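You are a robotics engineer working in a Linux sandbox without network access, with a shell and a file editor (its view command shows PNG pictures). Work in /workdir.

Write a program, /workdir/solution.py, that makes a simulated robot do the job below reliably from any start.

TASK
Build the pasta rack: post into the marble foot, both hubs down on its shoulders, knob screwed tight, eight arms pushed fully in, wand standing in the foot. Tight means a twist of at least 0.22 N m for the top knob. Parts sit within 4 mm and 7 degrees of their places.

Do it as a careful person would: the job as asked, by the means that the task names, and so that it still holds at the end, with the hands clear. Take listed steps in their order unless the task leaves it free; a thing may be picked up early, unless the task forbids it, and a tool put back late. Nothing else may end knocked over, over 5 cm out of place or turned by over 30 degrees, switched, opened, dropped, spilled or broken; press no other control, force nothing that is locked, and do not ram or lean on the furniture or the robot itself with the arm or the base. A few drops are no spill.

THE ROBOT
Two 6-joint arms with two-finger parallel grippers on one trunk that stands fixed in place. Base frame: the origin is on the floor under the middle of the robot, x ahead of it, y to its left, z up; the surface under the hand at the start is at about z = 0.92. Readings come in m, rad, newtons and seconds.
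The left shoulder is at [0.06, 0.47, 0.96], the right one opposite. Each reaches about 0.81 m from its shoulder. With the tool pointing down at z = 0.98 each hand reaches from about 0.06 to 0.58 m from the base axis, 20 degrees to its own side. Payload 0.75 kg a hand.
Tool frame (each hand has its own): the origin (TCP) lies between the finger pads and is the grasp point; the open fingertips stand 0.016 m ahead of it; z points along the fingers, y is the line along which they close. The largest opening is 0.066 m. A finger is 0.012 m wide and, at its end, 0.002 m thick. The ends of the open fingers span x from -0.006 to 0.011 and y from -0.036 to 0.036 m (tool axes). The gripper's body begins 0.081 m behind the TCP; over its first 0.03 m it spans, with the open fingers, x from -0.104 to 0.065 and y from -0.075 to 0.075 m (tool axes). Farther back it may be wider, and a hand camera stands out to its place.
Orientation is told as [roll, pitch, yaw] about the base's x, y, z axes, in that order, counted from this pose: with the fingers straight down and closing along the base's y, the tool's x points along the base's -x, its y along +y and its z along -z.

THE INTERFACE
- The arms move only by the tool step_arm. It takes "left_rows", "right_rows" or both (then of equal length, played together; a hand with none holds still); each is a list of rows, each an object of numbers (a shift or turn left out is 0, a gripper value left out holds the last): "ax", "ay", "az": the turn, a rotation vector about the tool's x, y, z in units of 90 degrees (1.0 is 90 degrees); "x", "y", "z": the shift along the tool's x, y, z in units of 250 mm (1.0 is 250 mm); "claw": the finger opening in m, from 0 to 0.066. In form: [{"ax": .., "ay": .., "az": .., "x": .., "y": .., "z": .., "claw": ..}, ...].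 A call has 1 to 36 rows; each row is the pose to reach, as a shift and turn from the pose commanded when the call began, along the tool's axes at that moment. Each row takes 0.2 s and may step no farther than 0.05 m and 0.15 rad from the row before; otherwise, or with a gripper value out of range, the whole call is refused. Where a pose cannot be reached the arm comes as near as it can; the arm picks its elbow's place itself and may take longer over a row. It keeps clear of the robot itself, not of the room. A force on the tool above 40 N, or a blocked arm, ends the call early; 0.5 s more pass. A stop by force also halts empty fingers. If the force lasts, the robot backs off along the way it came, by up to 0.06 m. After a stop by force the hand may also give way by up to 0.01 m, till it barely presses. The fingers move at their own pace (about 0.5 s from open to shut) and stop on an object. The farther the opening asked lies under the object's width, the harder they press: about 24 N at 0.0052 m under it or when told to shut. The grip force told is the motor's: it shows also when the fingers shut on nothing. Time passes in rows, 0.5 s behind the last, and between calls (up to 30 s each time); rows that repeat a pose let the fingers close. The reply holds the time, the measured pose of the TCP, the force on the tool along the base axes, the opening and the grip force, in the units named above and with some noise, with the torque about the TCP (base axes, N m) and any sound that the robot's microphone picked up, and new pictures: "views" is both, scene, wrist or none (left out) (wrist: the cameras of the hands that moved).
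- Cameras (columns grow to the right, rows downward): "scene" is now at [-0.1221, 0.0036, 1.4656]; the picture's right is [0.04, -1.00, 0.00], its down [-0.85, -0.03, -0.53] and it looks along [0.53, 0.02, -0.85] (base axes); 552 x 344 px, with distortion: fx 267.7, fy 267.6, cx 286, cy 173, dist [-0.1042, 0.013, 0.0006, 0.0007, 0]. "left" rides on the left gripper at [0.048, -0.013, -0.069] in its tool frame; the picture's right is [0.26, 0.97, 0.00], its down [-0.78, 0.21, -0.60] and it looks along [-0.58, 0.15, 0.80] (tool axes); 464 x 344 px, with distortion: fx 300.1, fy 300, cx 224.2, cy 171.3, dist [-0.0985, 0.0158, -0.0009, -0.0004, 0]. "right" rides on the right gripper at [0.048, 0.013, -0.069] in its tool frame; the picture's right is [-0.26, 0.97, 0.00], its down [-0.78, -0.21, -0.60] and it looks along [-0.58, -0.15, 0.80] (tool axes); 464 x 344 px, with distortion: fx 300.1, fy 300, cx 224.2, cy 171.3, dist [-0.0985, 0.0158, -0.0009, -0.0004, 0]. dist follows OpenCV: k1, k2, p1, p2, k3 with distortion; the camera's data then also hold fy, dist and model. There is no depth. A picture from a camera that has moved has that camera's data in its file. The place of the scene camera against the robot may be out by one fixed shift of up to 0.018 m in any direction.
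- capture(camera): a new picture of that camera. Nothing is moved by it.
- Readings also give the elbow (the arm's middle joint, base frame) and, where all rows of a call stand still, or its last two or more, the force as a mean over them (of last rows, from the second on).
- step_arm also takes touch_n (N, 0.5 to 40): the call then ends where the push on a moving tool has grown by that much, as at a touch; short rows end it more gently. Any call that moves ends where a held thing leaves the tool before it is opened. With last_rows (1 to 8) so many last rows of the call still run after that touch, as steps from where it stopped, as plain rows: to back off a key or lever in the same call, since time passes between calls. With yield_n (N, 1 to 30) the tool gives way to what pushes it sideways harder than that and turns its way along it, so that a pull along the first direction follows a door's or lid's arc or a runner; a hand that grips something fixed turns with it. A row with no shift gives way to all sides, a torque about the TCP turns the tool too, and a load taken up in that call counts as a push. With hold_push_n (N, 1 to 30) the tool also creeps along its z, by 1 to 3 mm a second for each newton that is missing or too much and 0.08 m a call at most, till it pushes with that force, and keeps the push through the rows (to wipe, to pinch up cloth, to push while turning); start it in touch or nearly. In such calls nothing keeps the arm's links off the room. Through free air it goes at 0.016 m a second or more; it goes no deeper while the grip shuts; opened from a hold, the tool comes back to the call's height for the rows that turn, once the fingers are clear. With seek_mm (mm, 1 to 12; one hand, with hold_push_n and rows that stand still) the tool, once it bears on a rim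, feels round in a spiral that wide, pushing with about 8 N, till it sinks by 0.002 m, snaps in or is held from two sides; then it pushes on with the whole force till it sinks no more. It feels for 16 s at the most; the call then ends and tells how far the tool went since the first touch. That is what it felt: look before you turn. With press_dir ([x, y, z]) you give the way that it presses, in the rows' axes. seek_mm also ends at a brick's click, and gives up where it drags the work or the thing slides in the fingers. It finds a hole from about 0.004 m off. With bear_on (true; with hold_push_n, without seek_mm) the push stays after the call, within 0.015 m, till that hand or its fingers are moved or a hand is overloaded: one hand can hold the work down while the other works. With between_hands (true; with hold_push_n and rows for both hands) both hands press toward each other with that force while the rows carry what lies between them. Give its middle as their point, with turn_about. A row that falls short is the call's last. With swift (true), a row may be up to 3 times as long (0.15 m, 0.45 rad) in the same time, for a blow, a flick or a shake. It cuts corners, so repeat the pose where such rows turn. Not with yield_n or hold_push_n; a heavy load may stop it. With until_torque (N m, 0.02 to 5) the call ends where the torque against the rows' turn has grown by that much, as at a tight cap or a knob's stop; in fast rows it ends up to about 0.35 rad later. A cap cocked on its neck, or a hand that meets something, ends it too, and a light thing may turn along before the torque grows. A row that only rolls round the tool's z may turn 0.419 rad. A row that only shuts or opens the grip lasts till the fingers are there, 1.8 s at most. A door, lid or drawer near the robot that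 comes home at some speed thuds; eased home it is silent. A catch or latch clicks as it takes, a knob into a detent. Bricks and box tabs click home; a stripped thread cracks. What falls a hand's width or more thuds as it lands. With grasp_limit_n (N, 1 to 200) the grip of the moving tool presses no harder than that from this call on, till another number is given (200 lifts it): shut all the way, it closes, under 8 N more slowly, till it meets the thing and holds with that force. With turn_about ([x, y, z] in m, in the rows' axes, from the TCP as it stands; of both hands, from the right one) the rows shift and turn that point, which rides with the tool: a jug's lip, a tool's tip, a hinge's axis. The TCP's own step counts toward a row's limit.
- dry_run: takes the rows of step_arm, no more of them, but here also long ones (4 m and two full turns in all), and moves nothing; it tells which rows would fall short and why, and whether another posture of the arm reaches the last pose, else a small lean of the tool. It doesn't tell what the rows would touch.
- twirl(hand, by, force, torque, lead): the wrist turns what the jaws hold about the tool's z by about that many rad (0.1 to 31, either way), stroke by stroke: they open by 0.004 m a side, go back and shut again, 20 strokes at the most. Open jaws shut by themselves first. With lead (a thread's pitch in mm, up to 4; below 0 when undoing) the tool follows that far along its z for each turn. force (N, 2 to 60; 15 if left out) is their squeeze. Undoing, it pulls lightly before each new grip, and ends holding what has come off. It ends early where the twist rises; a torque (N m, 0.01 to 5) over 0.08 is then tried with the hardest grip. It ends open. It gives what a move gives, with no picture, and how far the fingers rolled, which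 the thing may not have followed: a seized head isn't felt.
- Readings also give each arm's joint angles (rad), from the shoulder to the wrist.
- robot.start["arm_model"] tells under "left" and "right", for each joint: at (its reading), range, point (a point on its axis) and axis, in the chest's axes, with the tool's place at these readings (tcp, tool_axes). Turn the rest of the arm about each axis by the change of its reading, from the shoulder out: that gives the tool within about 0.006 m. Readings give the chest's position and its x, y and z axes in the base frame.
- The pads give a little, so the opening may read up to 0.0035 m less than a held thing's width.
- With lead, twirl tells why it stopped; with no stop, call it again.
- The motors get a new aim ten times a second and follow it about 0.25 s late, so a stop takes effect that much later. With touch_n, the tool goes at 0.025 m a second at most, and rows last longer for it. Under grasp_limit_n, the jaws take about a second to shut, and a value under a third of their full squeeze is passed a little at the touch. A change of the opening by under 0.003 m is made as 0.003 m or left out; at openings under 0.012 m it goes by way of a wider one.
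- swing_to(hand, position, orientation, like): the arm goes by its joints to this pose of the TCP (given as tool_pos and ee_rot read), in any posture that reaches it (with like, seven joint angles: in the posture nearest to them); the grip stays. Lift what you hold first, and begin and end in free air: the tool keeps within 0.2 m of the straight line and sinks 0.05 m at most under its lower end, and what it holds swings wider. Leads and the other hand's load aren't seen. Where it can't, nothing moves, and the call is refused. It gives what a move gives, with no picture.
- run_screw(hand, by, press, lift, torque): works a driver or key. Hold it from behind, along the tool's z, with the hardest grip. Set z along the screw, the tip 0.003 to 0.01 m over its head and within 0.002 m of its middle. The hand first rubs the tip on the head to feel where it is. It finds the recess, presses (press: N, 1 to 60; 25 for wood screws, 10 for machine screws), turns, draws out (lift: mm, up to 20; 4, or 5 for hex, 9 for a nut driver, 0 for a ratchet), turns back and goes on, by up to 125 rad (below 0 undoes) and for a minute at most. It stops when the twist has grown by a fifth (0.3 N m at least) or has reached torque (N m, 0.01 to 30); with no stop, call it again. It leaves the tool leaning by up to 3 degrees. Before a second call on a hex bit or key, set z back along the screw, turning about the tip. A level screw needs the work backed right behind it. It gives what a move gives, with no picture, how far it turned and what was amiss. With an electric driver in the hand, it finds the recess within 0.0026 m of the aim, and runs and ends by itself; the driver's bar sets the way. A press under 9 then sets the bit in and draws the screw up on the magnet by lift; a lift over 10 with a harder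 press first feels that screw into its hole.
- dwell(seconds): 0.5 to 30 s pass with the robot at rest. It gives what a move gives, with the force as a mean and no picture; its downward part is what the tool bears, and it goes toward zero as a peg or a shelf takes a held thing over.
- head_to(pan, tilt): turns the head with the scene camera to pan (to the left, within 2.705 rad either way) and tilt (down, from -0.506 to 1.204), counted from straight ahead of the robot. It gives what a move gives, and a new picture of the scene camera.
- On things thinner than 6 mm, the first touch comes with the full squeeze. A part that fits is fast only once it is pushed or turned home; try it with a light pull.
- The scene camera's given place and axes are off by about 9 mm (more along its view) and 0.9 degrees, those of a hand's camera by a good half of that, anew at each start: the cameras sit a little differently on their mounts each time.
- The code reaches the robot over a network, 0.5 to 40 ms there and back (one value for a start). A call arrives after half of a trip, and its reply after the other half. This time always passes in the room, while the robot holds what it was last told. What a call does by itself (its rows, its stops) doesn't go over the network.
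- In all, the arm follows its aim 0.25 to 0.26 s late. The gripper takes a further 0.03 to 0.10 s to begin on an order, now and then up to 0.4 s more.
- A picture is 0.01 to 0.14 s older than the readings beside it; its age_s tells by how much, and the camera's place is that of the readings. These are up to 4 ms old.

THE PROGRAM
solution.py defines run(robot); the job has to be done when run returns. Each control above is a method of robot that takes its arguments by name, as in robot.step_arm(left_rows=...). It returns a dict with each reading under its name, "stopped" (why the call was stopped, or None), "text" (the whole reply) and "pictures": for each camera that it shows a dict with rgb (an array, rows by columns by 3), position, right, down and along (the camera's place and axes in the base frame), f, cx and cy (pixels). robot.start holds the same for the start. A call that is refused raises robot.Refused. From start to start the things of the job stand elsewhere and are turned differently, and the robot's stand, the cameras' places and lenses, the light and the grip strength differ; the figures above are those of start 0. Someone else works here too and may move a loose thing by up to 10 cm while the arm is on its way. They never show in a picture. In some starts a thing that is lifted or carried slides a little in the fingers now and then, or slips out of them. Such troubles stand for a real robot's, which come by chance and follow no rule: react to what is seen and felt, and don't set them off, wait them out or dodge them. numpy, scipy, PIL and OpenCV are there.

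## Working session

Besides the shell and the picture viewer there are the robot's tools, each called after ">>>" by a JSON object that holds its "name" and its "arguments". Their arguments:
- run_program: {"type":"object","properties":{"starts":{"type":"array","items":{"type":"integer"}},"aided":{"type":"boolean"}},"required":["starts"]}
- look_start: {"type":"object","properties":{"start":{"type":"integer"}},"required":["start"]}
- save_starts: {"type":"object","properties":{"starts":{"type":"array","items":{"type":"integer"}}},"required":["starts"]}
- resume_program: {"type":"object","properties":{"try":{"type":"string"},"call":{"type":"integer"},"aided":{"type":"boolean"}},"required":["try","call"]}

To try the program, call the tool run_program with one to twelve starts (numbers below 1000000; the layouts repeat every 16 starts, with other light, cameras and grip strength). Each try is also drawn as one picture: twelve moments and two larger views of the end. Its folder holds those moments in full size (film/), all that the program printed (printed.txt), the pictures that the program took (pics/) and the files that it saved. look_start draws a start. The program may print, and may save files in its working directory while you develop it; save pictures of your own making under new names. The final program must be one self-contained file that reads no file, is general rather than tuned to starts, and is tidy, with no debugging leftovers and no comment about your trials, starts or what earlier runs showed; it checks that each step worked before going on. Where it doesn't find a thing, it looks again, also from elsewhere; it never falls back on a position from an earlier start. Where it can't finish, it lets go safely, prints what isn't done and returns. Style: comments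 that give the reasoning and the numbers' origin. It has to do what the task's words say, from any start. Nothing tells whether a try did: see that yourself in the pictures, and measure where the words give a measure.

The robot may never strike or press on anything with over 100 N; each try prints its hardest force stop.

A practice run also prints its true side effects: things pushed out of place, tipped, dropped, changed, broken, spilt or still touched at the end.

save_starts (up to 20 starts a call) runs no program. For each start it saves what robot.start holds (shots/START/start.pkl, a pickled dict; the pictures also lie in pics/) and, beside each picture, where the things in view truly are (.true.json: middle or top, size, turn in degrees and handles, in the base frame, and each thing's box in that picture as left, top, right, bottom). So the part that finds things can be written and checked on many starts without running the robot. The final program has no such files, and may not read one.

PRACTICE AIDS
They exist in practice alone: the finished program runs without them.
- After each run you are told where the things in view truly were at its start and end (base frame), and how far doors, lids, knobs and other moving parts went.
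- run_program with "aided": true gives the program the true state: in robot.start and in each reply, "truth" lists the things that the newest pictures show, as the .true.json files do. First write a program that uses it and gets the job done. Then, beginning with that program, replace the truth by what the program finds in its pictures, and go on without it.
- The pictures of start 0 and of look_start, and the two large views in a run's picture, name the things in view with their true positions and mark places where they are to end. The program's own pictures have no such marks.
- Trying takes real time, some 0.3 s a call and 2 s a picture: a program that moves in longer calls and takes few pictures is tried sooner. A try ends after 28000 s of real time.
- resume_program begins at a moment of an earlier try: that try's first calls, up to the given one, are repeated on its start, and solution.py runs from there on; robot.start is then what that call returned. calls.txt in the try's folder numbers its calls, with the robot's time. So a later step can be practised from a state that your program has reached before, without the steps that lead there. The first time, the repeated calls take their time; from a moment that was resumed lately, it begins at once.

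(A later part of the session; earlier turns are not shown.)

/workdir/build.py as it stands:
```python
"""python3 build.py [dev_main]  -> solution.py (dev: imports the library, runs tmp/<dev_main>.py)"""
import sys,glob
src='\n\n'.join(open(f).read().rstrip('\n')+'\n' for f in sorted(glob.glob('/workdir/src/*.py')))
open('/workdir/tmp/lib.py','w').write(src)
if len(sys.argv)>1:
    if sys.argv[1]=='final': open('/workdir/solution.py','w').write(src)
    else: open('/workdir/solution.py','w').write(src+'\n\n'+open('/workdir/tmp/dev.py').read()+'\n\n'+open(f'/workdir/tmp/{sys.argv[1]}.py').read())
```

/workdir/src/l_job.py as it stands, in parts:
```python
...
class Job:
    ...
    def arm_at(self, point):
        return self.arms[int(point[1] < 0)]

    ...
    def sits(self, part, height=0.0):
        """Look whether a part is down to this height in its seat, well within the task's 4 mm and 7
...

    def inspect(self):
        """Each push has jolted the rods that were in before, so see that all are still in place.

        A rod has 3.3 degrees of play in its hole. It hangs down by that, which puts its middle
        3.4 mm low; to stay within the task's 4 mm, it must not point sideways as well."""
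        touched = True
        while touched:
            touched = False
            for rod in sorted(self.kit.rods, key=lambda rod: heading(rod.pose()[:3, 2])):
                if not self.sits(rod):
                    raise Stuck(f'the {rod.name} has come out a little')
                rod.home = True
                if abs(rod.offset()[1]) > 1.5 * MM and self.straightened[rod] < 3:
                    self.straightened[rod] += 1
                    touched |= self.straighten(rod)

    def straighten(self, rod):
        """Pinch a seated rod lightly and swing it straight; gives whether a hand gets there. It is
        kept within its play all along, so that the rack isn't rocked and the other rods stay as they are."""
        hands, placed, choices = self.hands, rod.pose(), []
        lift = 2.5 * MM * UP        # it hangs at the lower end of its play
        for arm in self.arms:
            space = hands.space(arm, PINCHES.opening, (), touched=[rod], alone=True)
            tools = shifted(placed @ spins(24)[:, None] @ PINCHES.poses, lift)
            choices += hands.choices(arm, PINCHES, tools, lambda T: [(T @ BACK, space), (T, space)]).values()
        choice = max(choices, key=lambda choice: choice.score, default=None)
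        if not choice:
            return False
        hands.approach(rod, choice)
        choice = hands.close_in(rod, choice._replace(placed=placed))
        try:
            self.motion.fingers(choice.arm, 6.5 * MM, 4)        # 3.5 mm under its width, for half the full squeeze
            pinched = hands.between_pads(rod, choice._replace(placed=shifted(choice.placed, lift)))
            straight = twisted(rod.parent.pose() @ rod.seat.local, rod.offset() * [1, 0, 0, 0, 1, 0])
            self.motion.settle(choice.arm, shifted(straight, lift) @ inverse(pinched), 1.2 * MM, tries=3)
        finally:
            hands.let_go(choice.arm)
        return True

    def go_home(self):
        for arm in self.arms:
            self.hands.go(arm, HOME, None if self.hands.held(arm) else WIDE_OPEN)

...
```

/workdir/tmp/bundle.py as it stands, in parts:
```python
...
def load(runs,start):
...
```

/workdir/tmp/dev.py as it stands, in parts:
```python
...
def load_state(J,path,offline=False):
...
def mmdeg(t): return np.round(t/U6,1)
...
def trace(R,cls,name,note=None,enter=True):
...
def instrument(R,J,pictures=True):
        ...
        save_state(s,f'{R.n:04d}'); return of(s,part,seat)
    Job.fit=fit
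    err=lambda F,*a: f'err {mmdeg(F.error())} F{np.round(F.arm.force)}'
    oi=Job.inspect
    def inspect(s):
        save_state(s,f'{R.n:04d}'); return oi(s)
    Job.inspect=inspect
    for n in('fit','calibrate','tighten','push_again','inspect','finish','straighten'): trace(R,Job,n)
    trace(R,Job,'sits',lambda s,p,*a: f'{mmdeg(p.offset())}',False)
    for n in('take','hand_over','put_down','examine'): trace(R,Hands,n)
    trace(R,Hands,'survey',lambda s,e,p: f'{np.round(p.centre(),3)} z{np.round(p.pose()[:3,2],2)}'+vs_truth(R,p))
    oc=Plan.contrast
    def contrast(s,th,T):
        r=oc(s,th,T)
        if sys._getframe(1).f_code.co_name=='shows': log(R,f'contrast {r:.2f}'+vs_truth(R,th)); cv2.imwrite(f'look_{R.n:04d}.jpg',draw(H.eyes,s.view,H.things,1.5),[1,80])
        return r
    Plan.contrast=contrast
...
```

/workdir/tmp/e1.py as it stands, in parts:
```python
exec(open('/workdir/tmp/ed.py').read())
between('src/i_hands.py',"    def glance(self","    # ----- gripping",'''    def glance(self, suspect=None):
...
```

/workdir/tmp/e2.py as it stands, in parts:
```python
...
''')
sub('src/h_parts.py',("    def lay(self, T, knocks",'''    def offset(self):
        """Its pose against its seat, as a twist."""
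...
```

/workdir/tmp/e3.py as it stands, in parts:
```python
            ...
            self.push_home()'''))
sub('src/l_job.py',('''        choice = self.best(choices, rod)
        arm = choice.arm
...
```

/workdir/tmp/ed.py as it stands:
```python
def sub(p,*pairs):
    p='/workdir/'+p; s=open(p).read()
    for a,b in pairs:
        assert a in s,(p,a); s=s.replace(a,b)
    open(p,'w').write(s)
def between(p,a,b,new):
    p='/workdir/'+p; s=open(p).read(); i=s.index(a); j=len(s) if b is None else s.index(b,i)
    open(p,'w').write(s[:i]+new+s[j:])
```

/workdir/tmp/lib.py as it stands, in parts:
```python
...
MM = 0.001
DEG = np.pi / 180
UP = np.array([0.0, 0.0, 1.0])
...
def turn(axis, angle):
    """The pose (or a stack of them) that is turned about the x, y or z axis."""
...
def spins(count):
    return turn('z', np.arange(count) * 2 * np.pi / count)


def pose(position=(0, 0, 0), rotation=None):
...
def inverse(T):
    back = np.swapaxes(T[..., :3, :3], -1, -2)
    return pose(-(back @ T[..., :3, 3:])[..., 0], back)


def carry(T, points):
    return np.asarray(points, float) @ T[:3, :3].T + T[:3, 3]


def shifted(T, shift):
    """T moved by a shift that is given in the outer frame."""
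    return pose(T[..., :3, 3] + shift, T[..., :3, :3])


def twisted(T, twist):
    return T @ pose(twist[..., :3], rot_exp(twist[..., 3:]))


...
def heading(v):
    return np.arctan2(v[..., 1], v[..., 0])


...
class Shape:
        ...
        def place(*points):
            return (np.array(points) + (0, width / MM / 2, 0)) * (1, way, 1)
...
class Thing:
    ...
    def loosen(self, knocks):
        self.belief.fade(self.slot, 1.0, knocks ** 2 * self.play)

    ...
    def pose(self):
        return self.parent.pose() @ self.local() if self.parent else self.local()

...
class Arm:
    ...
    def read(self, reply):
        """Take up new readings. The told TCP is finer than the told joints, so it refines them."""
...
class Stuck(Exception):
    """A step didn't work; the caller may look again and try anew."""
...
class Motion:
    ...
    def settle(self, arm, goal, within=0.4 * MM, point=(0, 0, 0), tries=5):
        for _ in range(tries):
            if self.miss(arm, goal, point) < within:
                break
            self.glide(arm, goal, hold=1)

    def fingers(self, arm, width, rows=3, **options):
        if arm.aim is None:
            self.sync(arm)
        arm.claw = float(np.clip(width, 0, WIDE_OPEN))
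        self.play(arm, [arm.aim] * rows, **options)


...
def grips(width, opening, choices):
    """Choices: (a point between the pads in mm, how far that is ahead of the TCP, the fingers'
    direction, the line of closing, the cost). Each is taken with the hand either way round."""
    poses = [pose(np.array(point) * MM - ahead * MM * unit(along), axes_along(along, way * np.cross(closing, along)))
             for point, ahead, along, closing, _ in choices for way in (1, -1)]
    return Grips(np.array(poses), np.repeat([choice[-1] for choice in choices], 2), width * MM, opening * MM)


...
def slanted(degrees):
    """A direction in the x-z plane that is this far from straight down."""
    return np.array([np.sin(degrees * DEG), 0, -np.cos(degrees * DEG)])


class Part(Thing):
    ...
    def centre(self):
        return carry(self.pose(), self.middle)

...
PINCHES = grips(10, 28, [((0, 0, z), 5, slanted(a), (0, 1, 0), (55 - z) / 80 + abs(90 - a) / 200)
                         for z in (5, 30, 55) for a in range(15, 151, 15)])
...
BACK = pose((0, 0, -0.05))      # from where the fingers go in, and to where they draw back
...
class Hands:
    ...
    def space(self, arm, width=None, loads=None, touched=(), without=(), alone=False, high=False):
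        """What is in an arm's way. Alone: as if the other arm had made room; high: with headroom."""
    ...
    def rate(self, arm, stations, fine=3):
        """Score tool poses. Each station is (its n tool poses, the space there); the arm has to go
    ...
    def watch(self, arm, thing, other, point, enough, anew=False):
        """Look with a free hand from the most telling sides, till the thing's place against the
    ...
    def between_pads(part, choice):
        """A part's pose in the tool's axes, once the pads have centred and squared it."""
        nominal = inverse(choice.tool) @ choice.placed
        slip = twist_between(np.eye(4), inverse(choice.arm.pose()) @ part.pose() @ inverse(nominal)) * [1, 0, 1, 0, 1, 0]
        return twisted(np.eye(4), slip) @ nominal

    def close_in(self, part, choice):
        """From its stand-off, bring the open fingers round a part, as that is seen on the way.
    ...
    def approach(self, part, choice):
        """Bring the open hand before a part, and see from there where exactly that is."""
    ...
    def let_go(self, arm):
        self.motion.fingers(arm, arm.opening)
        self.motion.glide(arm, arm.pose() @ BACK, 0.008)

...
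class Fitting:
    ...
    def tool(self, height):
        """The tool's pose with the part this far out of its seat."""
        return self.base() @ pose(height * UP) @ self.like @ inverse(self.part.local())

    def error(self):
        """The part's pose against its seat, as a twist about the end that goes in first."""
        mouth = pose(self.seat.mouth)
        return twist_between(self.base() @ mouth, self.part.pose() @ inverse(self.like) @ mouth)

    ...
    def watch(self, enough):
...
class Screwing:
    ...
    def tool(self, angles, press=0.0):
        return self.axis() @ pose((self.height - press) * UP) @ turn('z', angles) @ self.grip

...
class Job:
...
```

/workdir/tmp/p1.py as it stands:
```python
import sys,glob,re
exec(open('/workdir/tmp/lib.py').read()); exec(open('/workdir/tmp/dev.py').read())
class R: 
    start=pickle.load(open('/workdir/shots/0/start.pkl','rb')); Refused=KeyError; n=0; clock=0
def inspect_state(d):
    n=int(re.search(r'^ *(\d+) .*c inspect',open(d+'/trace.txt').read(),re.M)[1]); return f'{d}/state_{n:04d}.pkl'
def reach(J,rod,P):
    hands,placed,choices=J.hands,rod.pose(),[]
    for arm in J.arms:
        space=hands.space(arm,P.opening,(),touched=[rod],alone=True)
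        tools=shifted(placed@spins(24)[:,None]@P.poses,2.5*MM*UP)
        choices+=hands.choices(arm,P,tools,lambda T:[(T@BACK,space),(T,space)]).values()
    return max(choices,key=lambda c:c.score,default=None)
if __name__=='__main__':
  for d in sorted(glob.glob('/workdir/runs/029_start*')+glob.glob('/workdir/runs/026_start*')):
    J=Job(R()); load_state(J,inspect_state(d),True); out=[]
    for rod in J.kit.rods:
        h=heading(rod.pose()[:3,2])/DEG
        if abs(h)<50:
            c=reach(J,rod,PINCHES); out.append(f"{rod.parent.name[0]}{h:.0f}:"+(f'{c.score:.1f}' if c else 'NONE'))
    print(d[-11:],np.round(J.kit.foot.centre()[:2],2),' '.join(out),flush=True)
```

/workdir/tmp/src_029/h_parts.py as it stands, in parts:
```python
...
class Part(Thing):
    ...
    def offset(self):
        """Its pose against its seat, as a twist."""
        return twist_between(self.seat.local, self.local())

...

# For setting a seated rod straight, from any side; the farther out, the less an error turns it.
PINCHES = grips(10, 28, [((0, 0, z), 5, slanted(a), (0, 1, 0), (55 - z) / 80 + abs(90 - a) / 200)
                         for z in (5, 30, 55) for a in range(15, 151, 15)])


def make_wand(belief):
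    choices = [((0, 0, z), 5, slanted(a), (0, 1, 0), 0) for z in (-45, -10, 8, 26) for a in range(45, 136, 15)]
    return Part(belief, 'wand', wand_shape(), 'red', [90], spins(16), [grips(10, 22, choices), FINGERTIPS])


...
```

```bash
cd /workdir && sed -n '/^class Eyes/,$p' src/f_vision.py; sed -n '/^class Thing/,/^class [A-SU-Z]/p' src/c_belief.py | head -80
```

```text
class Eyes:
    # Shares of a shape's edges that are met: about 0.8 by a right fit, 0.2 to 0.4 by clutter alone.
    GOOD, SURE = 0.47, 0.75

    def __init__(self, robot, belief, arms, things, random):
        self.robot, self.belief, self.arms, self.things, self.random = robot, belief, arms, things, random
        self.head = Thing(belief, 'scene', None)
        self.lenses = dict(robot.start['pictures'])

    def place_head(self, picture):
        u, _, v = np.linalg.svd(np.transpose([picture['right'], picture['down'], picture['along']]))
        self.head.put(None, pose(picture['position'], u @ v), spread(12, 0.7))

    def remember(self):
        """Gives a function that takes back all that is learnt from now on."""
        mean, cov, notes = self.belief.mean.copy(), self.belief.cov.copy(), [dict(vars(thing)) for thing in self.things]

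        def take_back():
            self.belief.mean, self.belief.cov = mean.copy(), cov.copy()
            for thing, note in zip(self.things, notes):
                vars(thing).update(note)
        return take_back

    def solids(self, eye):
        solids = [(thing, thing.shape, thing.pose()) for thing in self.things if not thing.missing]
        for arm in self.arms:
            if arm is not eye:
                frames = arm.frames(arm.q)
                solids += [(None, UPPER_ARM, frames[1]), (None, FOREARM, frames[2]), (None, GRIPPER, frames[-1]),
                           (None, arm.fingers.shape, frames[-1])]
        return solids

    def camera(self, eye, picture=None, masked=True):
        """The view of an arm's camera or the head's; without a picture, only its geometry."""
        kind, picture = (View, picture) if picture else (Camera, self.lenses[eye.name])
        hulls = [carry(inverse(eye.lens()), hull) for hull in eye.fingers.shape.hulls] if masked and eye is not self.head else []
        camera = kind(picture, self.viewpoint(eye)[0], self.solids(eye), hulls)
        camera.eye = eye
        return camera

    def viewpoint(self, eye, q=None):
        """The pose of a camera, and how that follows the belief."""
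        if eye is self.head:
            return eye.pose(), eye.jacobian()
        T, J = eye.pose(q) @ eye.lens(), eye.jacobian(q)
        J[:, eye.mount] = adjoint(T)
        return T, J

    def relation(self, eye, thing, share=1.0):
        """A thing's pose in a camera's axes, and how that follows the belief, in the thing's axes."""
        camera, J = self.viewpoint(eye)
        T = thing.pose()
        return inverse(camera) @ T, adjoint(inverse(T)) @ (thing.jacobian() - share * J)

    def match(self, view, thing, knocks=0, guessed=None):
        """Fit a thing that may have had some knocks. Gives the fit (or None), the pose in the
        camera's axes that it started from, and that pose's doubt without knocks. Guessed: a thing whose
        place was read off this same picture. That shares most of the camera's error, and proves nothing."""
        view.pose, view.solids = self.viewpoint(view.eye)[0], self.solids(view.eye)
        T, J = self.relation(view.eye, thing, 0.25 if guessed else 1)
        cov = J @ self.belief.cov @ J.T + view.jitter(thing.shape, T)
        own = thing is getattr(view.eye, 'fingers', None)
        return view.fit(thing.shape, T, cov + knocks ** 2 * thing.shake(), view.screens(thing), self.random, masked=not own), T, cov

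    def measure(self, view, thing, knocks=0, guessed=None):
        """Learn from a thing's fit if that is good; gives whether it is. While the fit leaves doubt,
        the thing is looked for ever farther off, as far as so many knocks would have moved it."""
        fit, T, cov = self.match(view, thing, 0, guessed)
        for k in (3, 9):
            if k <= knocks and not (fit and fit.quality > self.SURE and fit.surprise < 10):
                wider = self.match(view, thing, k)[0]
                if wider and wider.merit > (fit.merit + 1.5 if fit else 3):
                    fit = wider
        # The black fingers have few edges, but clear ones.
        if not fit or fit.quality < (self.SURE if thing.name == 'fingers' else self.GOOD + 2 / fit.count):
            return False
        if guessed:
            guessed.loosen(60)
        elif fit.surprise > 25:
            return False
        else:
            knocked = max((k for k in (0, 1, 2, 4, 9) if k <= knocks + 2), key=lambda k: self.evidence(fit, cov, thing, k))
            for member in thing.joined():
                member.loosen(knocked)
        self.learn(view, thing, fit, T)
        return True

    @staticmethod
    def evidence(fit, cov, thing, knocks):
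        """How likely (as a log) a fit is after so many knocks. One in twelve looks follows a knock."""
        cov = cov + knocks ** 2 * thing.shake()
        spread_ = np.eye(6) + fit.information @ cov
        return (fit.pull @ cov @ np.linalg.solve(spread_, fit.pull) - np.linalg.slogdet(spread_)[1]) / 2 - 2.5 * (knocks > 0)

    def learn(self, view, thing, fit, T):
        """The Kalman filter's step for a fit that started from T, gone over anew if the belief moves far."""
        belief, jitter = self.belief, view.jitter(thing.shape, T)
        seen, rest, before = twisted(T, fit.twist), fit.pull - fit.information @ fit.twist, belief.mean.copy()
        for _ in range(1 if norm(fit.twist[3:]) < 0.5 * DEG else 3):
            T, J = self.relation(view.eye, thing)
            cov = J @ belief.cov @ J.T + jitter
            gain = belief.cov @ J.T @ np.linalg.inv(np.eye(6) + fit.information @ cov)
            belief.mean = before + gain @ (rest + fit.information @ (twist_between(T, seen) + J @ (belief.mean - before)))
        belief.cov -= gain @ fit.information @ J @ belief.cov
        belief.cov = (belief.cov + belief.cov.T) / 2
        view.pose = self.viewpoint(view.eye)[0]

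    def capture(self, eye):
        """A new view. A hand's own fingers show in it, and tell how its camera sits."""
        picture = self.robot.capture(camera=eye.name)['pictures'][eye.name]
        if eye is not self.head:
            self.measure(self.camera(eye, picture, masked=False), eye.fingers)
        return self.camera(eye, picture)

    def look(self, eye, wanted=(), knocks=3):
        """Take a picture and measure all that it shows. Gives those of the wanted things that were
        seen; these alone are searched for farther off as well."""
        view = self.capture(eye)
        seen = [thing for thing in wanted if self.measure(view, thing, knocks)
                or (knocks > 3 and thing.parent in self.arms and thing.parent is not eye and find_in_hand(self, view, thing))]
        for thing in self.things:
            if not thing.missing and thing not in wanted and len(thing.shape.points) and self.worth_it(eye, thing):
                self.measure(view, thing)
        return seen

    def worth_it(self, eye, thing):
        """Far things are too small to learn from, and are better not mistaken for their neighbours."""
        return norm(self.relation(eye, thing)[0][:3, 3]) < (0.25 + 4 * thing.shape.girth)

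    def doubt_between(self, thing, other, point):
        """The rows that give, from the belief, the error of a thing against another at a point."""
        J = adjoint(pose(-point)) @ (thing.jacobian() - other.jacobian())
        return np.vstack([J[:3], 0.03 * J[3:]])

    def doubt(self, rows):
        return np.sqrt(np.trace(rows @ self.belief.cov @ rows.T))

    def doubt_after(self, camera, eye, q, things, rows):
        """The doubt in those rows that would be left after a picture from this posture."""
        camera.pose, own = self.viewpoint(eye, q)
        J, information, jitter = [], [], []
        for thing in things:
            T = inverse(camera.pose) @ thing.pose()
            moves = camera.marks(thing.shape, T, camera.screens(thing))[3]
            if len(moves) < 14:
                return 3 * self.doubt(rows)     # it wouldn't even show
            moves = moves - moves.mean(0) * (thing.shape.profile is not None)
            J.append(adjoint(inverse(thing.pose())) @ (thing.jacobian() - own))
            information.append(moves.T @ moves * 0.5 / View.EDGE ** 2)
            jitter.append(camera.jitter(thing.shape, T))
        J, information, cov = np.vstack(J), block_diag(*information), self.belief.cov.copy()
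        cov[eye.slop, eye.slop] += np.diag(eye.SLOP ** 2)
        link, spread_ = rows @ cov @ J.T, J @ cov @ J.T + block_diag(*jitter)
        learnt = link @ np.linalg.solve(np.eye(len(J)) + information @ spread_, information @ link.T)
        return np.sqrt(np.trace(rows @ cov @ rows.T - learnt))
class Thing:
    """A part. Its pose is held in its parent's frame: a hand, another part or (None) the room."""

    def __init__(self, belief, name, shape):
        self.belief, self.name, self.shape = belief, name, shape
        self.slot = belief.enrol(np.zeros(6))
        self.parent = self.anchor = self.play = self.seat = None
        self.sought = True      # not seen where it was last; it still counts as in the way there
        self.askew = False      # has fallen, and may lie on top of other things

    @property
    def known(self):
        return self.anchor is not None and getattr(self.parent, 'known', True)

    @property
    def missing(self):
        return self.sought or not self.known

    def put(self, parent, local, doubt, play=np.zeros(6), frame=np.eye(4)):
        """Doubt: how well this pose is known. Play: how a small knock moves it. Both are standard
        deviations in a frame that is given in the thing's own."""
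        self.parent, self.anchor, self.seat, self.sought, self.askew = parent, local, None, False, False
        doubt, self.play = (adjoint(frame) @ np.diag(s ** 2) @ adjoint(frame).T for s in (doubt, play))
        self.belief.fade(self.slot, 0.0, doubt)

    def loosen(self, knocks):
        self.belief.fade(self.slot, 1.0, knocks ** 2 * self.play)

    def joined(self):
        """It and what it is seated in, down to the foot: a knock at it may move any of these."""
        return [self] + (self.parent.joined() if self.seat else [])

    def shake(self):
        """The doubt that one knock adds to its pose, in its own axes."""
        carries = [(adjoint(inverse(self.pose()) @ member.pose()), member.play) for member in self.joined()]
        return sum(A @ play @ A.T for A, play in carries)

    def local(self):
        return twisted(self.anchor, self.belief.mean[self.slot])

    def pose(self):
        return self.parent.pose() @ self.local() if self.parent else self.local()

    def jacobian(self):
        """How its pose follows the belief, as twists in the base frame."""
        J = self.parent.jacobian() if self.parent else np.zeros((6, len(self.belief.mean)))
        J[:, self.slot] += adjoint(self.pose())
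        return J


# The chain of either arm, from robot.start["arm_model"]; the right is the left's mirror image.
# The readings have a seventh joint, the third, that never moves.
SIDES = {'left': -1, 'right': 1}
MOVING = [0, 1, 3, 4, 5, 6]
ELBOW, FORE, HAND = np.array([0.059549, 0, 0.3]), 0.3, 0.1997
ELBOW_KINK = np.arctan2(ELBOW[0], ELBOW[2])
# The joints' ranges less 0.05 rad for their lag; the elbow also stays 0.13 rad short of straight.
LOWEST = np.array([-3.0, -1.76, ELBOW_KINK + 0.13, -3.0, -1.78, -3.0])
HIGHEST = np.array([3.0, 1.17, 3.05, 3.0, 2.15, 3.0])
FINGERS_DOWN = np.diag([-1.0, 1.0, -1.0])
WIDE_OPEN = 0.066


def links(side, q):
    """The frames behind each of the six joints, from the shoulder; the last is the tool's."""
    q = np.moveaxis(np.asarray(q, float), -1, 0)
    waist = turn('z', side * q[0])
    upper = waist @ turn('y', q[1])
    fore = upper @ pose(ELBOW) @ turn('y', q[2])
    rolled = fore @ pose(FORE * UP) @ turn('z', side * q[3])
    bent = rolled @ turn('y', q[4])
    return waist, upper, fore, rolled, bent, bent @ turn('z', side * q[5]) @ pose(HAND * UP)


def postures(side, T):
    """The two sets of joint angles (elbow up, wrist either way) for a tool pose, or NaN."""
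    wrist = T[..., :3, 3] - HAND * T[..., :3, 2]
    out, upper = norm(wrist[..., :2]), norm(ELBOW)
    fold = ((wrist ** 2).sum(-1) - upper ** 2 - FORE ** 2) / (2 * upper * FORE)
    fold = np.arccos(np.where(abs(fold) < 1, fold, np.nan))
```

```bash
cd /workdir && cat > tmp/p4.py <<'EOF'
exec(open('/workdir/tmp/p1.py').read().split("if __name__")[0])
def P(zs,As,ahead=5,op=28): return grips(10,op,[((0,0,z),ahead,slanted(a),(0,1,0),(55-z)/80+abs(90-a)/200) for z in zs for a in As])
variants={'now':PINCHES,'z-20':P((-20,5,30,55),range(15,151,15)),'ahead12':P((5,30,55),range(15,151,15),12),'op20':P((5,30,55),range(15,151,15),5,20),'fine':P((5,17,30,42,55),range(15,166,8))}
for d in ['/workdir/runs/029_start76','/workdir/runs/026_start54','/workdir/runs/029_start82','/workdir/runs/026_start66']:
    for dx in (0,0.02,0.04):
        J=Job(R()); load_state(J,inspect_state(d),True); f=J.kit.foot; f.anchor=shifted(f.anchor,[dx,0,0])
        rod=min(J.kit.rods,key=lambda r:abs(heading(r.pose()[:3,2]))); out=[]
        for k,p in variants.items():
            c=reach(J,rod,p); out.append(k+':'+(f'{c.score:.1f}z{carry(inverse(rod.pose()),c.tool[:3,3])[2]/MM:.0f}' if c else 'NONE'))
        print(d[-11:],np.round(f.centre()[:2],3),round(heading(rod.pose()[:3,2])/DEG),' '.join(out),flush=True)
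EOF
python3 tmp/p4.py; python3 - <<'EOF'
import json,glob
print(sorted(round([t for t in json.load(open(f))['things'] if t['name']=='marble foot'][0]['centre'][0],3) for f in glob.glob('/workdir/shots/*/pics/000_scene.true.json')))
EOF
```

```text
029_start76 [ 0.46 -0.02] -12 now:NONE z-20:NONE ahead12:NONE op20:NONE fine:NONE
029_start76 [ 0.48 -0.02] -12 now:NONE z-20:NONE ahead12:NONE op20:NONE fine:NONE
029_start76 [ 0.5  -0.02] -12 now:NONE z-20:NONE ahead12:NONE op20:NONE fine:NONE
026_start54 [ 0.42 -0.  ] -8 now:1.8z5 z-20:1.8z5 ahead12:1.9z52 op20:1.8z5 fine:1.9z29
026_start54 [ 0.44 -0.  ] -8 now:1.6z54 z-20:1.6z54 ahead12:1.8z52 op20:1.6z54 fine:1.7z52
026_start54 [ 0.46 -0.  ] -8 now:1.5z29 z-20:1.5z29 ahead12:NONE op20:1.5z29 fine:1.4z16
029_start82 [ 0.42 -0.03] -8 now:2.1z52 z-20:2.1z52 ahead12:2.0z27 op20:2.1z52 fine:2.2z53
029_start82 [ 0.45 -0.03] -8 now:1.6z52 z-20:1.6z52 ahead12:1.7z49 op20:1.6z52 fine:1.8z40
029_start82 [ 0.47 -0.03] -8 now:1.3z52 z-20:1.3z52 ahead12:1.4z49 op20:1.3z52 fine:1.4z52
026_start66 [ 0.43 -0.04] -5 now:2.2z29 z-20:2.2z29 ahead12:2.3z27 op20:2.2z29 fine:2.4z53
026_start66 [ 0.45 -0.04] -5 now:1.9z52 z-20:1.9z52 ahead12:2.0z49 op20:1.9z52 fine:2.0z52
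026_start66 [ 0.47 -0.04] -5 now:1.7z52 z-20:1.7z52 ahead12:1.8z49 op20:1.7z52 fine:1.8z52
[0.366, 0.374, 0.379, 0.381, 0.398, 0.403, 0.403, 0.406, 0.409, 0.415, 0.417, 0.42, 0.426, 0.43, 0.434, 0.463]
```

```bash
cd /workdir && cat > tmp/p5.py <<'EOF'
exec(open('/workdir/tmp/p1.py').read().split("if __name__")[0])
def P(zs,As,ahead=5,op=28): return grips(10,op,[((0,0,z),ahead,slanted(a),(0,1,0),(55-z)/80+abs(90-a)/200) for z in zs for a in As])
d='/workdir/runs/029_start76'
J=Job(R()); load_state(J,inspect_state(d),True); H=J.hands
rod=min(J.kit.rods,key=lambda r:abs(heading(r.pose()[:3,2])))
print([(r.parent.name[0],round(heading(r.pose()[:3,2])/DEG)) for r in J.kit.rods], J.kit.wand.centre())
p=P((-20,5,30,55),range(15,166,10),10)
for arm in J.arms:
    tools=shifted(rod.pose()@spins(48)[:,None]@p.poses,2.5*MM*UP).reshape(-1,4,4)
    for name,without in (('all',()),('no wand',[J.kit.wand]),('no dark rods',[r for r in J.kit.rods if r.parent is J.kit.dark]),('no pale rods',[r for r in J.kit.rods if r.parent is J.kit.pale and r is not rod]),('none',[r for r in J.kit.rods if r is not rod]+[J.kit.wand])):
        sp=H.space(arm,p.opening,(),touched=[rod],without=without,alone=True)
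        for back in (0.05,0.03):
            i,q,s=H.rate(arm,[(tools@pose((0,0,-back)),sp),(tools,sp)])
            k=s.argmax() if len(s) else None
            print(arm.name,name,back,len(i),'' if k is None else (s[k].round(2),np.round(carry(inverse(rod.pose()),tools[i[k]][:3,3])/MM),np.round(tools[i[k]][:3,2],2)))
EOF
python3 tmp/p5.py; grep -n -A3 "fit rod 3" runs/029_start76/trace.txt | head; grep "fetch rod 3" runs/029_start76/trace.txt
```

```text
[('d', 36), ('p', 81), ('p', -12), ('d', 127), ('d', -51), ('p', 170), ('p', -102), ('d', -143)] [0.52 0.02 1.01]
left all 0.05 0 
left all 0.03 0 
left no wand 0.05 4 (np.float64(1.78), array([ 3.,  7., 26.]), array([ 0.3 , -0.8 ,  0.52]))
left no wand 0.03 4 (np.float64(1.85), array([ 3.,  7., 26.]), array([ 0.3 , -0.8 ,  0.52]))
left no dark rods 0.05 0 
left no dark rods 0.03 0 
left no pale rods 0.05 4 (np.float64(2.09), array([  0.,   9., -23.]), array([ 0.07, -0.97,  0.23]))
left no pale rods 0.03 4 (np.float64(2.09), array([  0.,   9., -23.]), array([ 0.07, -0.97,  0.23]))
left none 0.05 66 (np.float64(2.47), array([0., 9., 2.]), array([ 0.07, -0.97,  0.23]))
left none 0.03 69 (np.float64(2.46), array([0., 9., 2.]), array([ 0.07, -0.97,  0.23]))
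right all 0.05 4 (np.float64(2.11), array([ 4., -8.,  4.]), array([0.29, 0.75, 0.6 ]))
right all 0.03 12 (np.float64(2.02), array([  4.,  -8., -21.]), array([0.29, 0.75, 0.6 ]))
right no wand 0.05 4 (np.float64(2.11), array([ 4., -8.,  4.]), array([0.29, 0.75, 0.6 ]))
right no wand 0.03 12 (np.float64(2.02), array([  4.,  -8., -21.]), array([0.29, 0.75, 0.6 ]))
right no dark rods 0.05 104 (np.float64(2.76), array([-6., -9., 52.]), array([ 0.42,  0.82, -0.38]))
right no dark rods 0.03 120 (np.float64(2.76), array([-6., -9., 52.]), array([ 0.42,  0.82, -0.38]))
right no pale rods 0.05 58 (np.float64(2.8), array([ 1., -9.,  2.]), array([0.46, 0.81, 0.35]))
right no pale rods 0.03 74 (np.float64(2.8), array([ 1., -9.,  2.]), array([0.46, 0.81, 0.35]))
right none 0.05 261 (np.float64(2.84), array([ -2., -10.,   2.]), array([ 0.45,  0.89, -0.01]))
right none 0.03 286 (np.float64(2.84), array([ -2., -10.,   2.]), array([ 0.45,  0.89, -0.01]))
410: 927  1514s   94c fit rod 3 @pale hub:-10
411- 927  1514s   94c     take rod 3 <right w10 g19 s2.3>
412- 931  1521s   95c       look right [rod 3] 9 -> [rod 3] 
413- 931  1521s   95c            fingers:0.79/66/0 rod 3:0.96/26/2 | rod 3 off [-6 -2  0]
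 938  1530s   95c   fetch rod 3 @pale hub:-10 -> <right w8 g0 s2.4> 
```

```bash
cd /workdir && cat > tmp/p6.py <<'EOF'
exec(open('/workdir/tmp/p1.py').read().split("if __name__")[0].replace('spins(24)','spins(NS[0])'))
NS=[24]
def P(zs,As,ahead=5,op=28): return grips(10,op,[((0,0,z),ahead,slanted(a),(0,1,0),(55-z)/80+abs(90-a)/200) for z in zs for a in As])
variants={'48/10/5':(48,P((5,30,55),range(20,151,10))),'48/10/10':(48,P((5,30,55),range(20,151,10),10)),'48/10/5/-20':(48,P((-20,5,30,55),range(20,151,10))),'72/7/5':(72,P((5,30,55),range(20,151,7))),'48/10/5/op22':(48,P((5,30,55),range(20,151,10),5,22))}
for d in ['/workdir/runs/029_start76','/workdir/runs/026_start54','/workdir/runs/029_start82']:
    for dx,dyaw in ((0,0),(0,3),(0,-3),(0.01,0),(-0.01,0)) if '76' in d else ((0,0),(0.04,0)):
        J=Job(R()); load_state(J,inspect_state(d),True); f=J.kit.foot; f.anchor=shifted(f.anchor,[dx,0,0])@turn('z',dyaw*DEG)
        rod=min(J.kit.rods,key=lambda r:abs(heading(r.pose()[:3,2]))); out=[]
        for k,(n,p) in variants.items():
            NS[0]=n; t=time.time(); c=reach(J,rod,p); out.append(k+': '+(f'{c.score:.1f}z{carry(inverse(rod.pose()),c.tool[:3,3])[2]/MM:.0f}' if c else 'NONE')+f'({time.time()-t:.1f}s)')
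        print(d[-11:],np.round(f.centre()[:2],3),round(heading(rod.pose()[:3,2])/DEG),' '.join(out),flush=True)
EOF
python3 tmp/p6.py
```

```text
029_start76 [ 0.46 -0.02] -12 48/10/5: NONE(0.4s) 48/10/10: 1.4z3(0.3s) 48/10/5/-20: 1.3z-20(0.6s) 72/7/5: 1.4z4(0.6s) 48/10/5/op22: NONE(0.4s)
029_start76 [ 0.46 -0.03] -9 48/10/5: NONE(0.4s) 48/10/10: 1.4z3(0.4s) 48/10/5/-20: NONE(0.6s) 72/7/5: 1.2z4(0.6s) 48/10/5/op22: NONE(0.4s)
029_start76 [ 0.46 -0.02] -15 48/10/5: NONE(0.4s) 48/10/10: 1.4z3(0.4s) 48/10/5/-20: 1.3z-20(0.6s) 72/7/5: 1.3z4(0.7s) 48/10/5/op22: NONE(0.4s)
029_start76 [ 0.47 -0.02] -12 48/10/5: NONE(0.3s) 48/10/10: 1.4z3(0.3s) 48/10/5/-20: NONE(0.5s) 72/7/5: 1.3z4(0.6s) 48/10/5/op22: NONE(0.3s)
029_start76 [ 0.45 -0.02] -12 48/10/5: NONE(0.4s) 48/10/10: 1.5z28(0.4s) 48/10/5/-20: 1.3z-20(0.6s) 72/7/5: 1.3z4(0.7s) 48/10/5/op22: NONE(0.4s)
026_start54 [ 0.42 -0.  ] -8 48/10/5: 2.0z54(0.5s) 48/10/10: 2.1z53(0.5s) 48/10/5/-20: 2.0z54(0.8s) 72/7/5: 2.2z29(0.8s) 48/10/5/op22: 2.0z54(0.5s)
026_start54 [ 0.46 -0.  ] -8 48/10/5: 2.0z52(0.4s) 48/10/10: 1.8z50(0.4s) 48/10/5/-20: 2.0z52(0.6s) 72/7/5: 2.1z53(0.6s) 48/10/5/op22: 2.0z52(0.3s)
029_start82 [ 0.42 -0.03] -8 48/10/5: 2.1z53(0.4s) 48/10/10: 2.1z51(0.4s) 48/10/5/-20: 2.1z53(0.7s) 72/7/5: 2.2z53(0.9s) 48/10/5/op22: 2.1z53(0.4s)
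029_start82 [ 0.47 -0.03] -8 48/10/5: 1.3z52(0.3s) 48/10/10: 1.5z50(0.4s) 48/10/5/-20: 1.3z52(0.6s) 72/7/5: 1.4z53(0.6s) 48/10/5/op22: 1.3z52(0.3s)
```

```bash
cd /workdir && cat > tmp/e9.py <<'EOF'
exec(open('/workdir/tmp/ed.py').read())
between('src/h_parts.py','# For setting a seated rod straight','def make_wand','''# For setting a seated rod straight, from any side; the farther out, the less an error turns it.
# The steps are small, for the other rods leave only narrow ways to one that points away from the robot.
PINCHES = grips(10, 28, [((0, 0, z), ahead, slanted(a), (0, 1, 0), (55 - z) / 80 + abs(90 - a) / 200 + ahead / 25)
                         for z in (5, 30, 55) for ahead in (5, 10) for a in range(20, 151, 10)])


''')
between('src/l_job.py','    def inspect(self):','    def go_home','''    def inspect(self):
        """Each push has jolted the rods that were in before, so see that all are still in place."""
        touched = True
        while touched:
            touched, crooked = False, []
            for rod in sorted(self.kit.rods, key=lambda rod: heading(rod.pose()[:3, 2])):
                if not self.sits(rod):
                    raise Stuck(f'the {rod.name} has come out a little')
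                rod.home = True
                if self.is_crooked(rod):
                    crooked.append(rod)
                    self.straightened[rod] += 1
                    touched |= self.straightened[rod] <= 4 and self.straighten(rod)
        for rod in crooked:
            print(f'The {rod.name} is in its hole, but could not be set quite straight.')

    def is_crooked(self, rod):
        """A rod has 3.3 degrees of play in its hole and hangs down by that, which puts its middle 3.3 mm
        low, and lower still if it isn't fully in. Of the task's 4 mm that leaves 2.2 mm to the side or
        1.5 mm outward; 0.6 mm of each is kept for the cameras' error. Near that, look more closely."""
        def share():
            _, side, out = rod.offset()[:3] / MM
            return np.hypot(side / 1.6, max(out - 0.9, 0) / 0.9)    # one that is fully in shows as 0.9 mm out
        if 0.7 < share() < 1.5:
            self.hands.watch(self.arm_at(rod.centre()), rod, rod.parent, rod.centre(), 0.5 * MM, anew=True)
        return share() > 1

    def straighten(self, rod):
        """Pinch a seated rod lightly, swing it straight and slide it home; gives whether a hand gets there. It is
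        kept within its play all along, so that the rack isn't rocked and the other rods stay as they are."""
        hands, placed, choices = self.hands, rod.pose(), []
        lift = 2.5 * MM * UP        # it hangs at the lower end of its play
        for arm in self.arms:
            space = hands.space(arm, PINCHES.opening, (), touched=[rod], alone=True)
            tools = shifted(placed @ spins(48)[:, None] @ PINCHES.poses, lift)
            choices += hands.choices(arm, PINCHES, tools, lambda T: [(T @ BACK, space), (T, space)]).values()
        choice = max(choices, key=lambda choice: choice.score, default=None)
        if not choice:
            return False
        hands.approach(rod, choice)
        choice = hands.close_in(rod, choice._replace(placed=placed))
        try:
            self.motion.fingers(choice.arm, 6.5 * MM, 4)        # 3.5 mm under its width, for half the full squeeze
            pinched = hands.between_pads(rod, choice._replace(placed=shifted(choice.placed, lift)))
            # The hand may stop a little short, so the way in is made longer by a third.
            straight = twisted(rod.parent.pose() @ rod.seat.local, rod.offset() * [1, 0, -1 / 3, 0, 1, 0])
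            self.motion.settle(choice.arm, shifted(straight, lift) @ inverse(pinched), 0.7 * MM, tries=4)
        finally:
            rod.parent.loosen(1)
            hands.let_go(choice.arm)
        return True

''')
sub('tmp/dev.py',("    trace(R,Job,'sits',","    trace(R,Job,'is_crooked',lambda s,p: f'{mmdeg(p.offset())}',False)\n    trace(R,Job,'sits',"))
EOF
cat tmp/ed.py; python3 tmp/e9.py && diff tmp/src_029/l_job.py src/l_job.py | head -5; grep -n -B2 -A8 "^PINCHES" src/h_parts.py; sed -n '/def inspect/,/def is_crooked/p' src/l_job.py | head -5; grep -n "def go_home" src/l_job.py; awk 'length>140' src/*.py | wc -l
```

```text
def sub(p,*pairs):
    p='/workdir/'+p; s=open(p).read()
    for a,b in pairs:
        assert a in s,(p,a); s=s.replace(a,b)
    open(p,'w').write(s)
def between(p,a,b,new):
    p='/workdir/'+p; s=open(p).read(); i=s.index(a); j=len(s) if b is None else s.index(b,i)
    open(p,'w').write(s[:i]+new+s[j:])
226,229c226
<         """Each push has jolted the rods that were in before, so see that all are still in place.
< 
<         A rod has 3.3 degrees of play in its hole. It hangs down by that, which puts its middle
<         3.4 mm low; to stay within the task's 4 mm, it must not point sideways as well."""
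115-# For setting a seated rod straight, from any side; the farther out, the less an error turns it.
116-# The steps are small, for the other rods leave only narrow ways to one that points away from the robot.
117:PINCHES = grips(10, 28, [((0, 0, z), ahead, slanted(a), (0, 1, 0), (55 - z) / 80 + abs(90 - a) / 200 + ahead / 25)
118-                         for z in (5, 30, 55) for ahead in (5, 10) for a in range(20, 151, 10)])
119-
120-
121-def make_wand(belief):
122-    choices = [((0, 0, z), 5, slanted(a), (0, 1, 0), 0) for z in (-45, -10, 8, 26) for a in range(45, 136, 15)]
123-    return Part(belief, 'wand', wand_shape(), 'red', [90], spins(16), [grips(10, 22, choices), FINGERTIPS])
124-
125-
    def inspect(self):
        """Each push has jolted the rods that were in before, so see that all are still in place."""
        touched = True
        while touched:
            touched, crooked = False, []
277:    def go_home(self):
1
```

```bash
cd /workdir && python3 build.py full && rm -rf tmp/src_031 && cp -r src tmp/src_031 && cat > tmp/p7.py <<'EOF'
exec(open('/workdir/tmp/p1.py').read().split("if __name__")[0].replace('spins(24)','spins(48)'))
for d in ['/workdir/runs/029_start76','/workdir/runs/029_start82']:
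    J=Job(R()); load_state(J,inspect_state(d),True); out=[]
    for rod in J.kit.rods:
        t=time.time(); c=reach(J,rod,PINCHES); out.append(f"{rod.parent.name[0]}{heading(rod.pose()[:3,2])/DEG:.0f}:"+(f'{c.score:.1f} {np.round(carry(inverse(rod.pose()),c.tool[:3,3])/MM)}' if c else 'NONE')+f' {time.time()-t:.1f}s')
    print(' | '.join(out))
import resource; print(resource.getrusage(resource.RUSAGE_SELF).ru_maxrss/1e3,'MB')
EOF
python3 tmp/p7.py
```

```text
d36:2.6 [-4.  5. 55.] 0.7s | p81:2.6 [-0.  4. 56.] 0.9s | p-12:1.0 [ 3. -8.  3.] 0.7s | d127:2.6 [-4.  5. 55.] 1.1s | d-51:2.6 [-4. -5. 56.] 0.7s | p170:2.7 [ 0. -4. 55.] 1.3s | p-102:2.7 [-1. -5. 55.] 0.9s | d-143:2.6 [-4. -5. 55.] 1.0s
d39:2.6 [-4.  5. 55.] 1.0s | p80:2.6 [ 1.  4. 55.] 1.2s | p-8:1.9 [-0.  4. 53.] 0.8s | d128:2.6 [-4.  4. 57.] 1.1s | d-53:2.7 [-5. -4. 55.] 0.7s | p172:2.6 [-1.  5. 56.] 1.4s | p-98:2.5 [-1. -5. 57.] 0.9s | d-140:2.7 [-4. -5. 55.] 1.0s
374.904 MB
```

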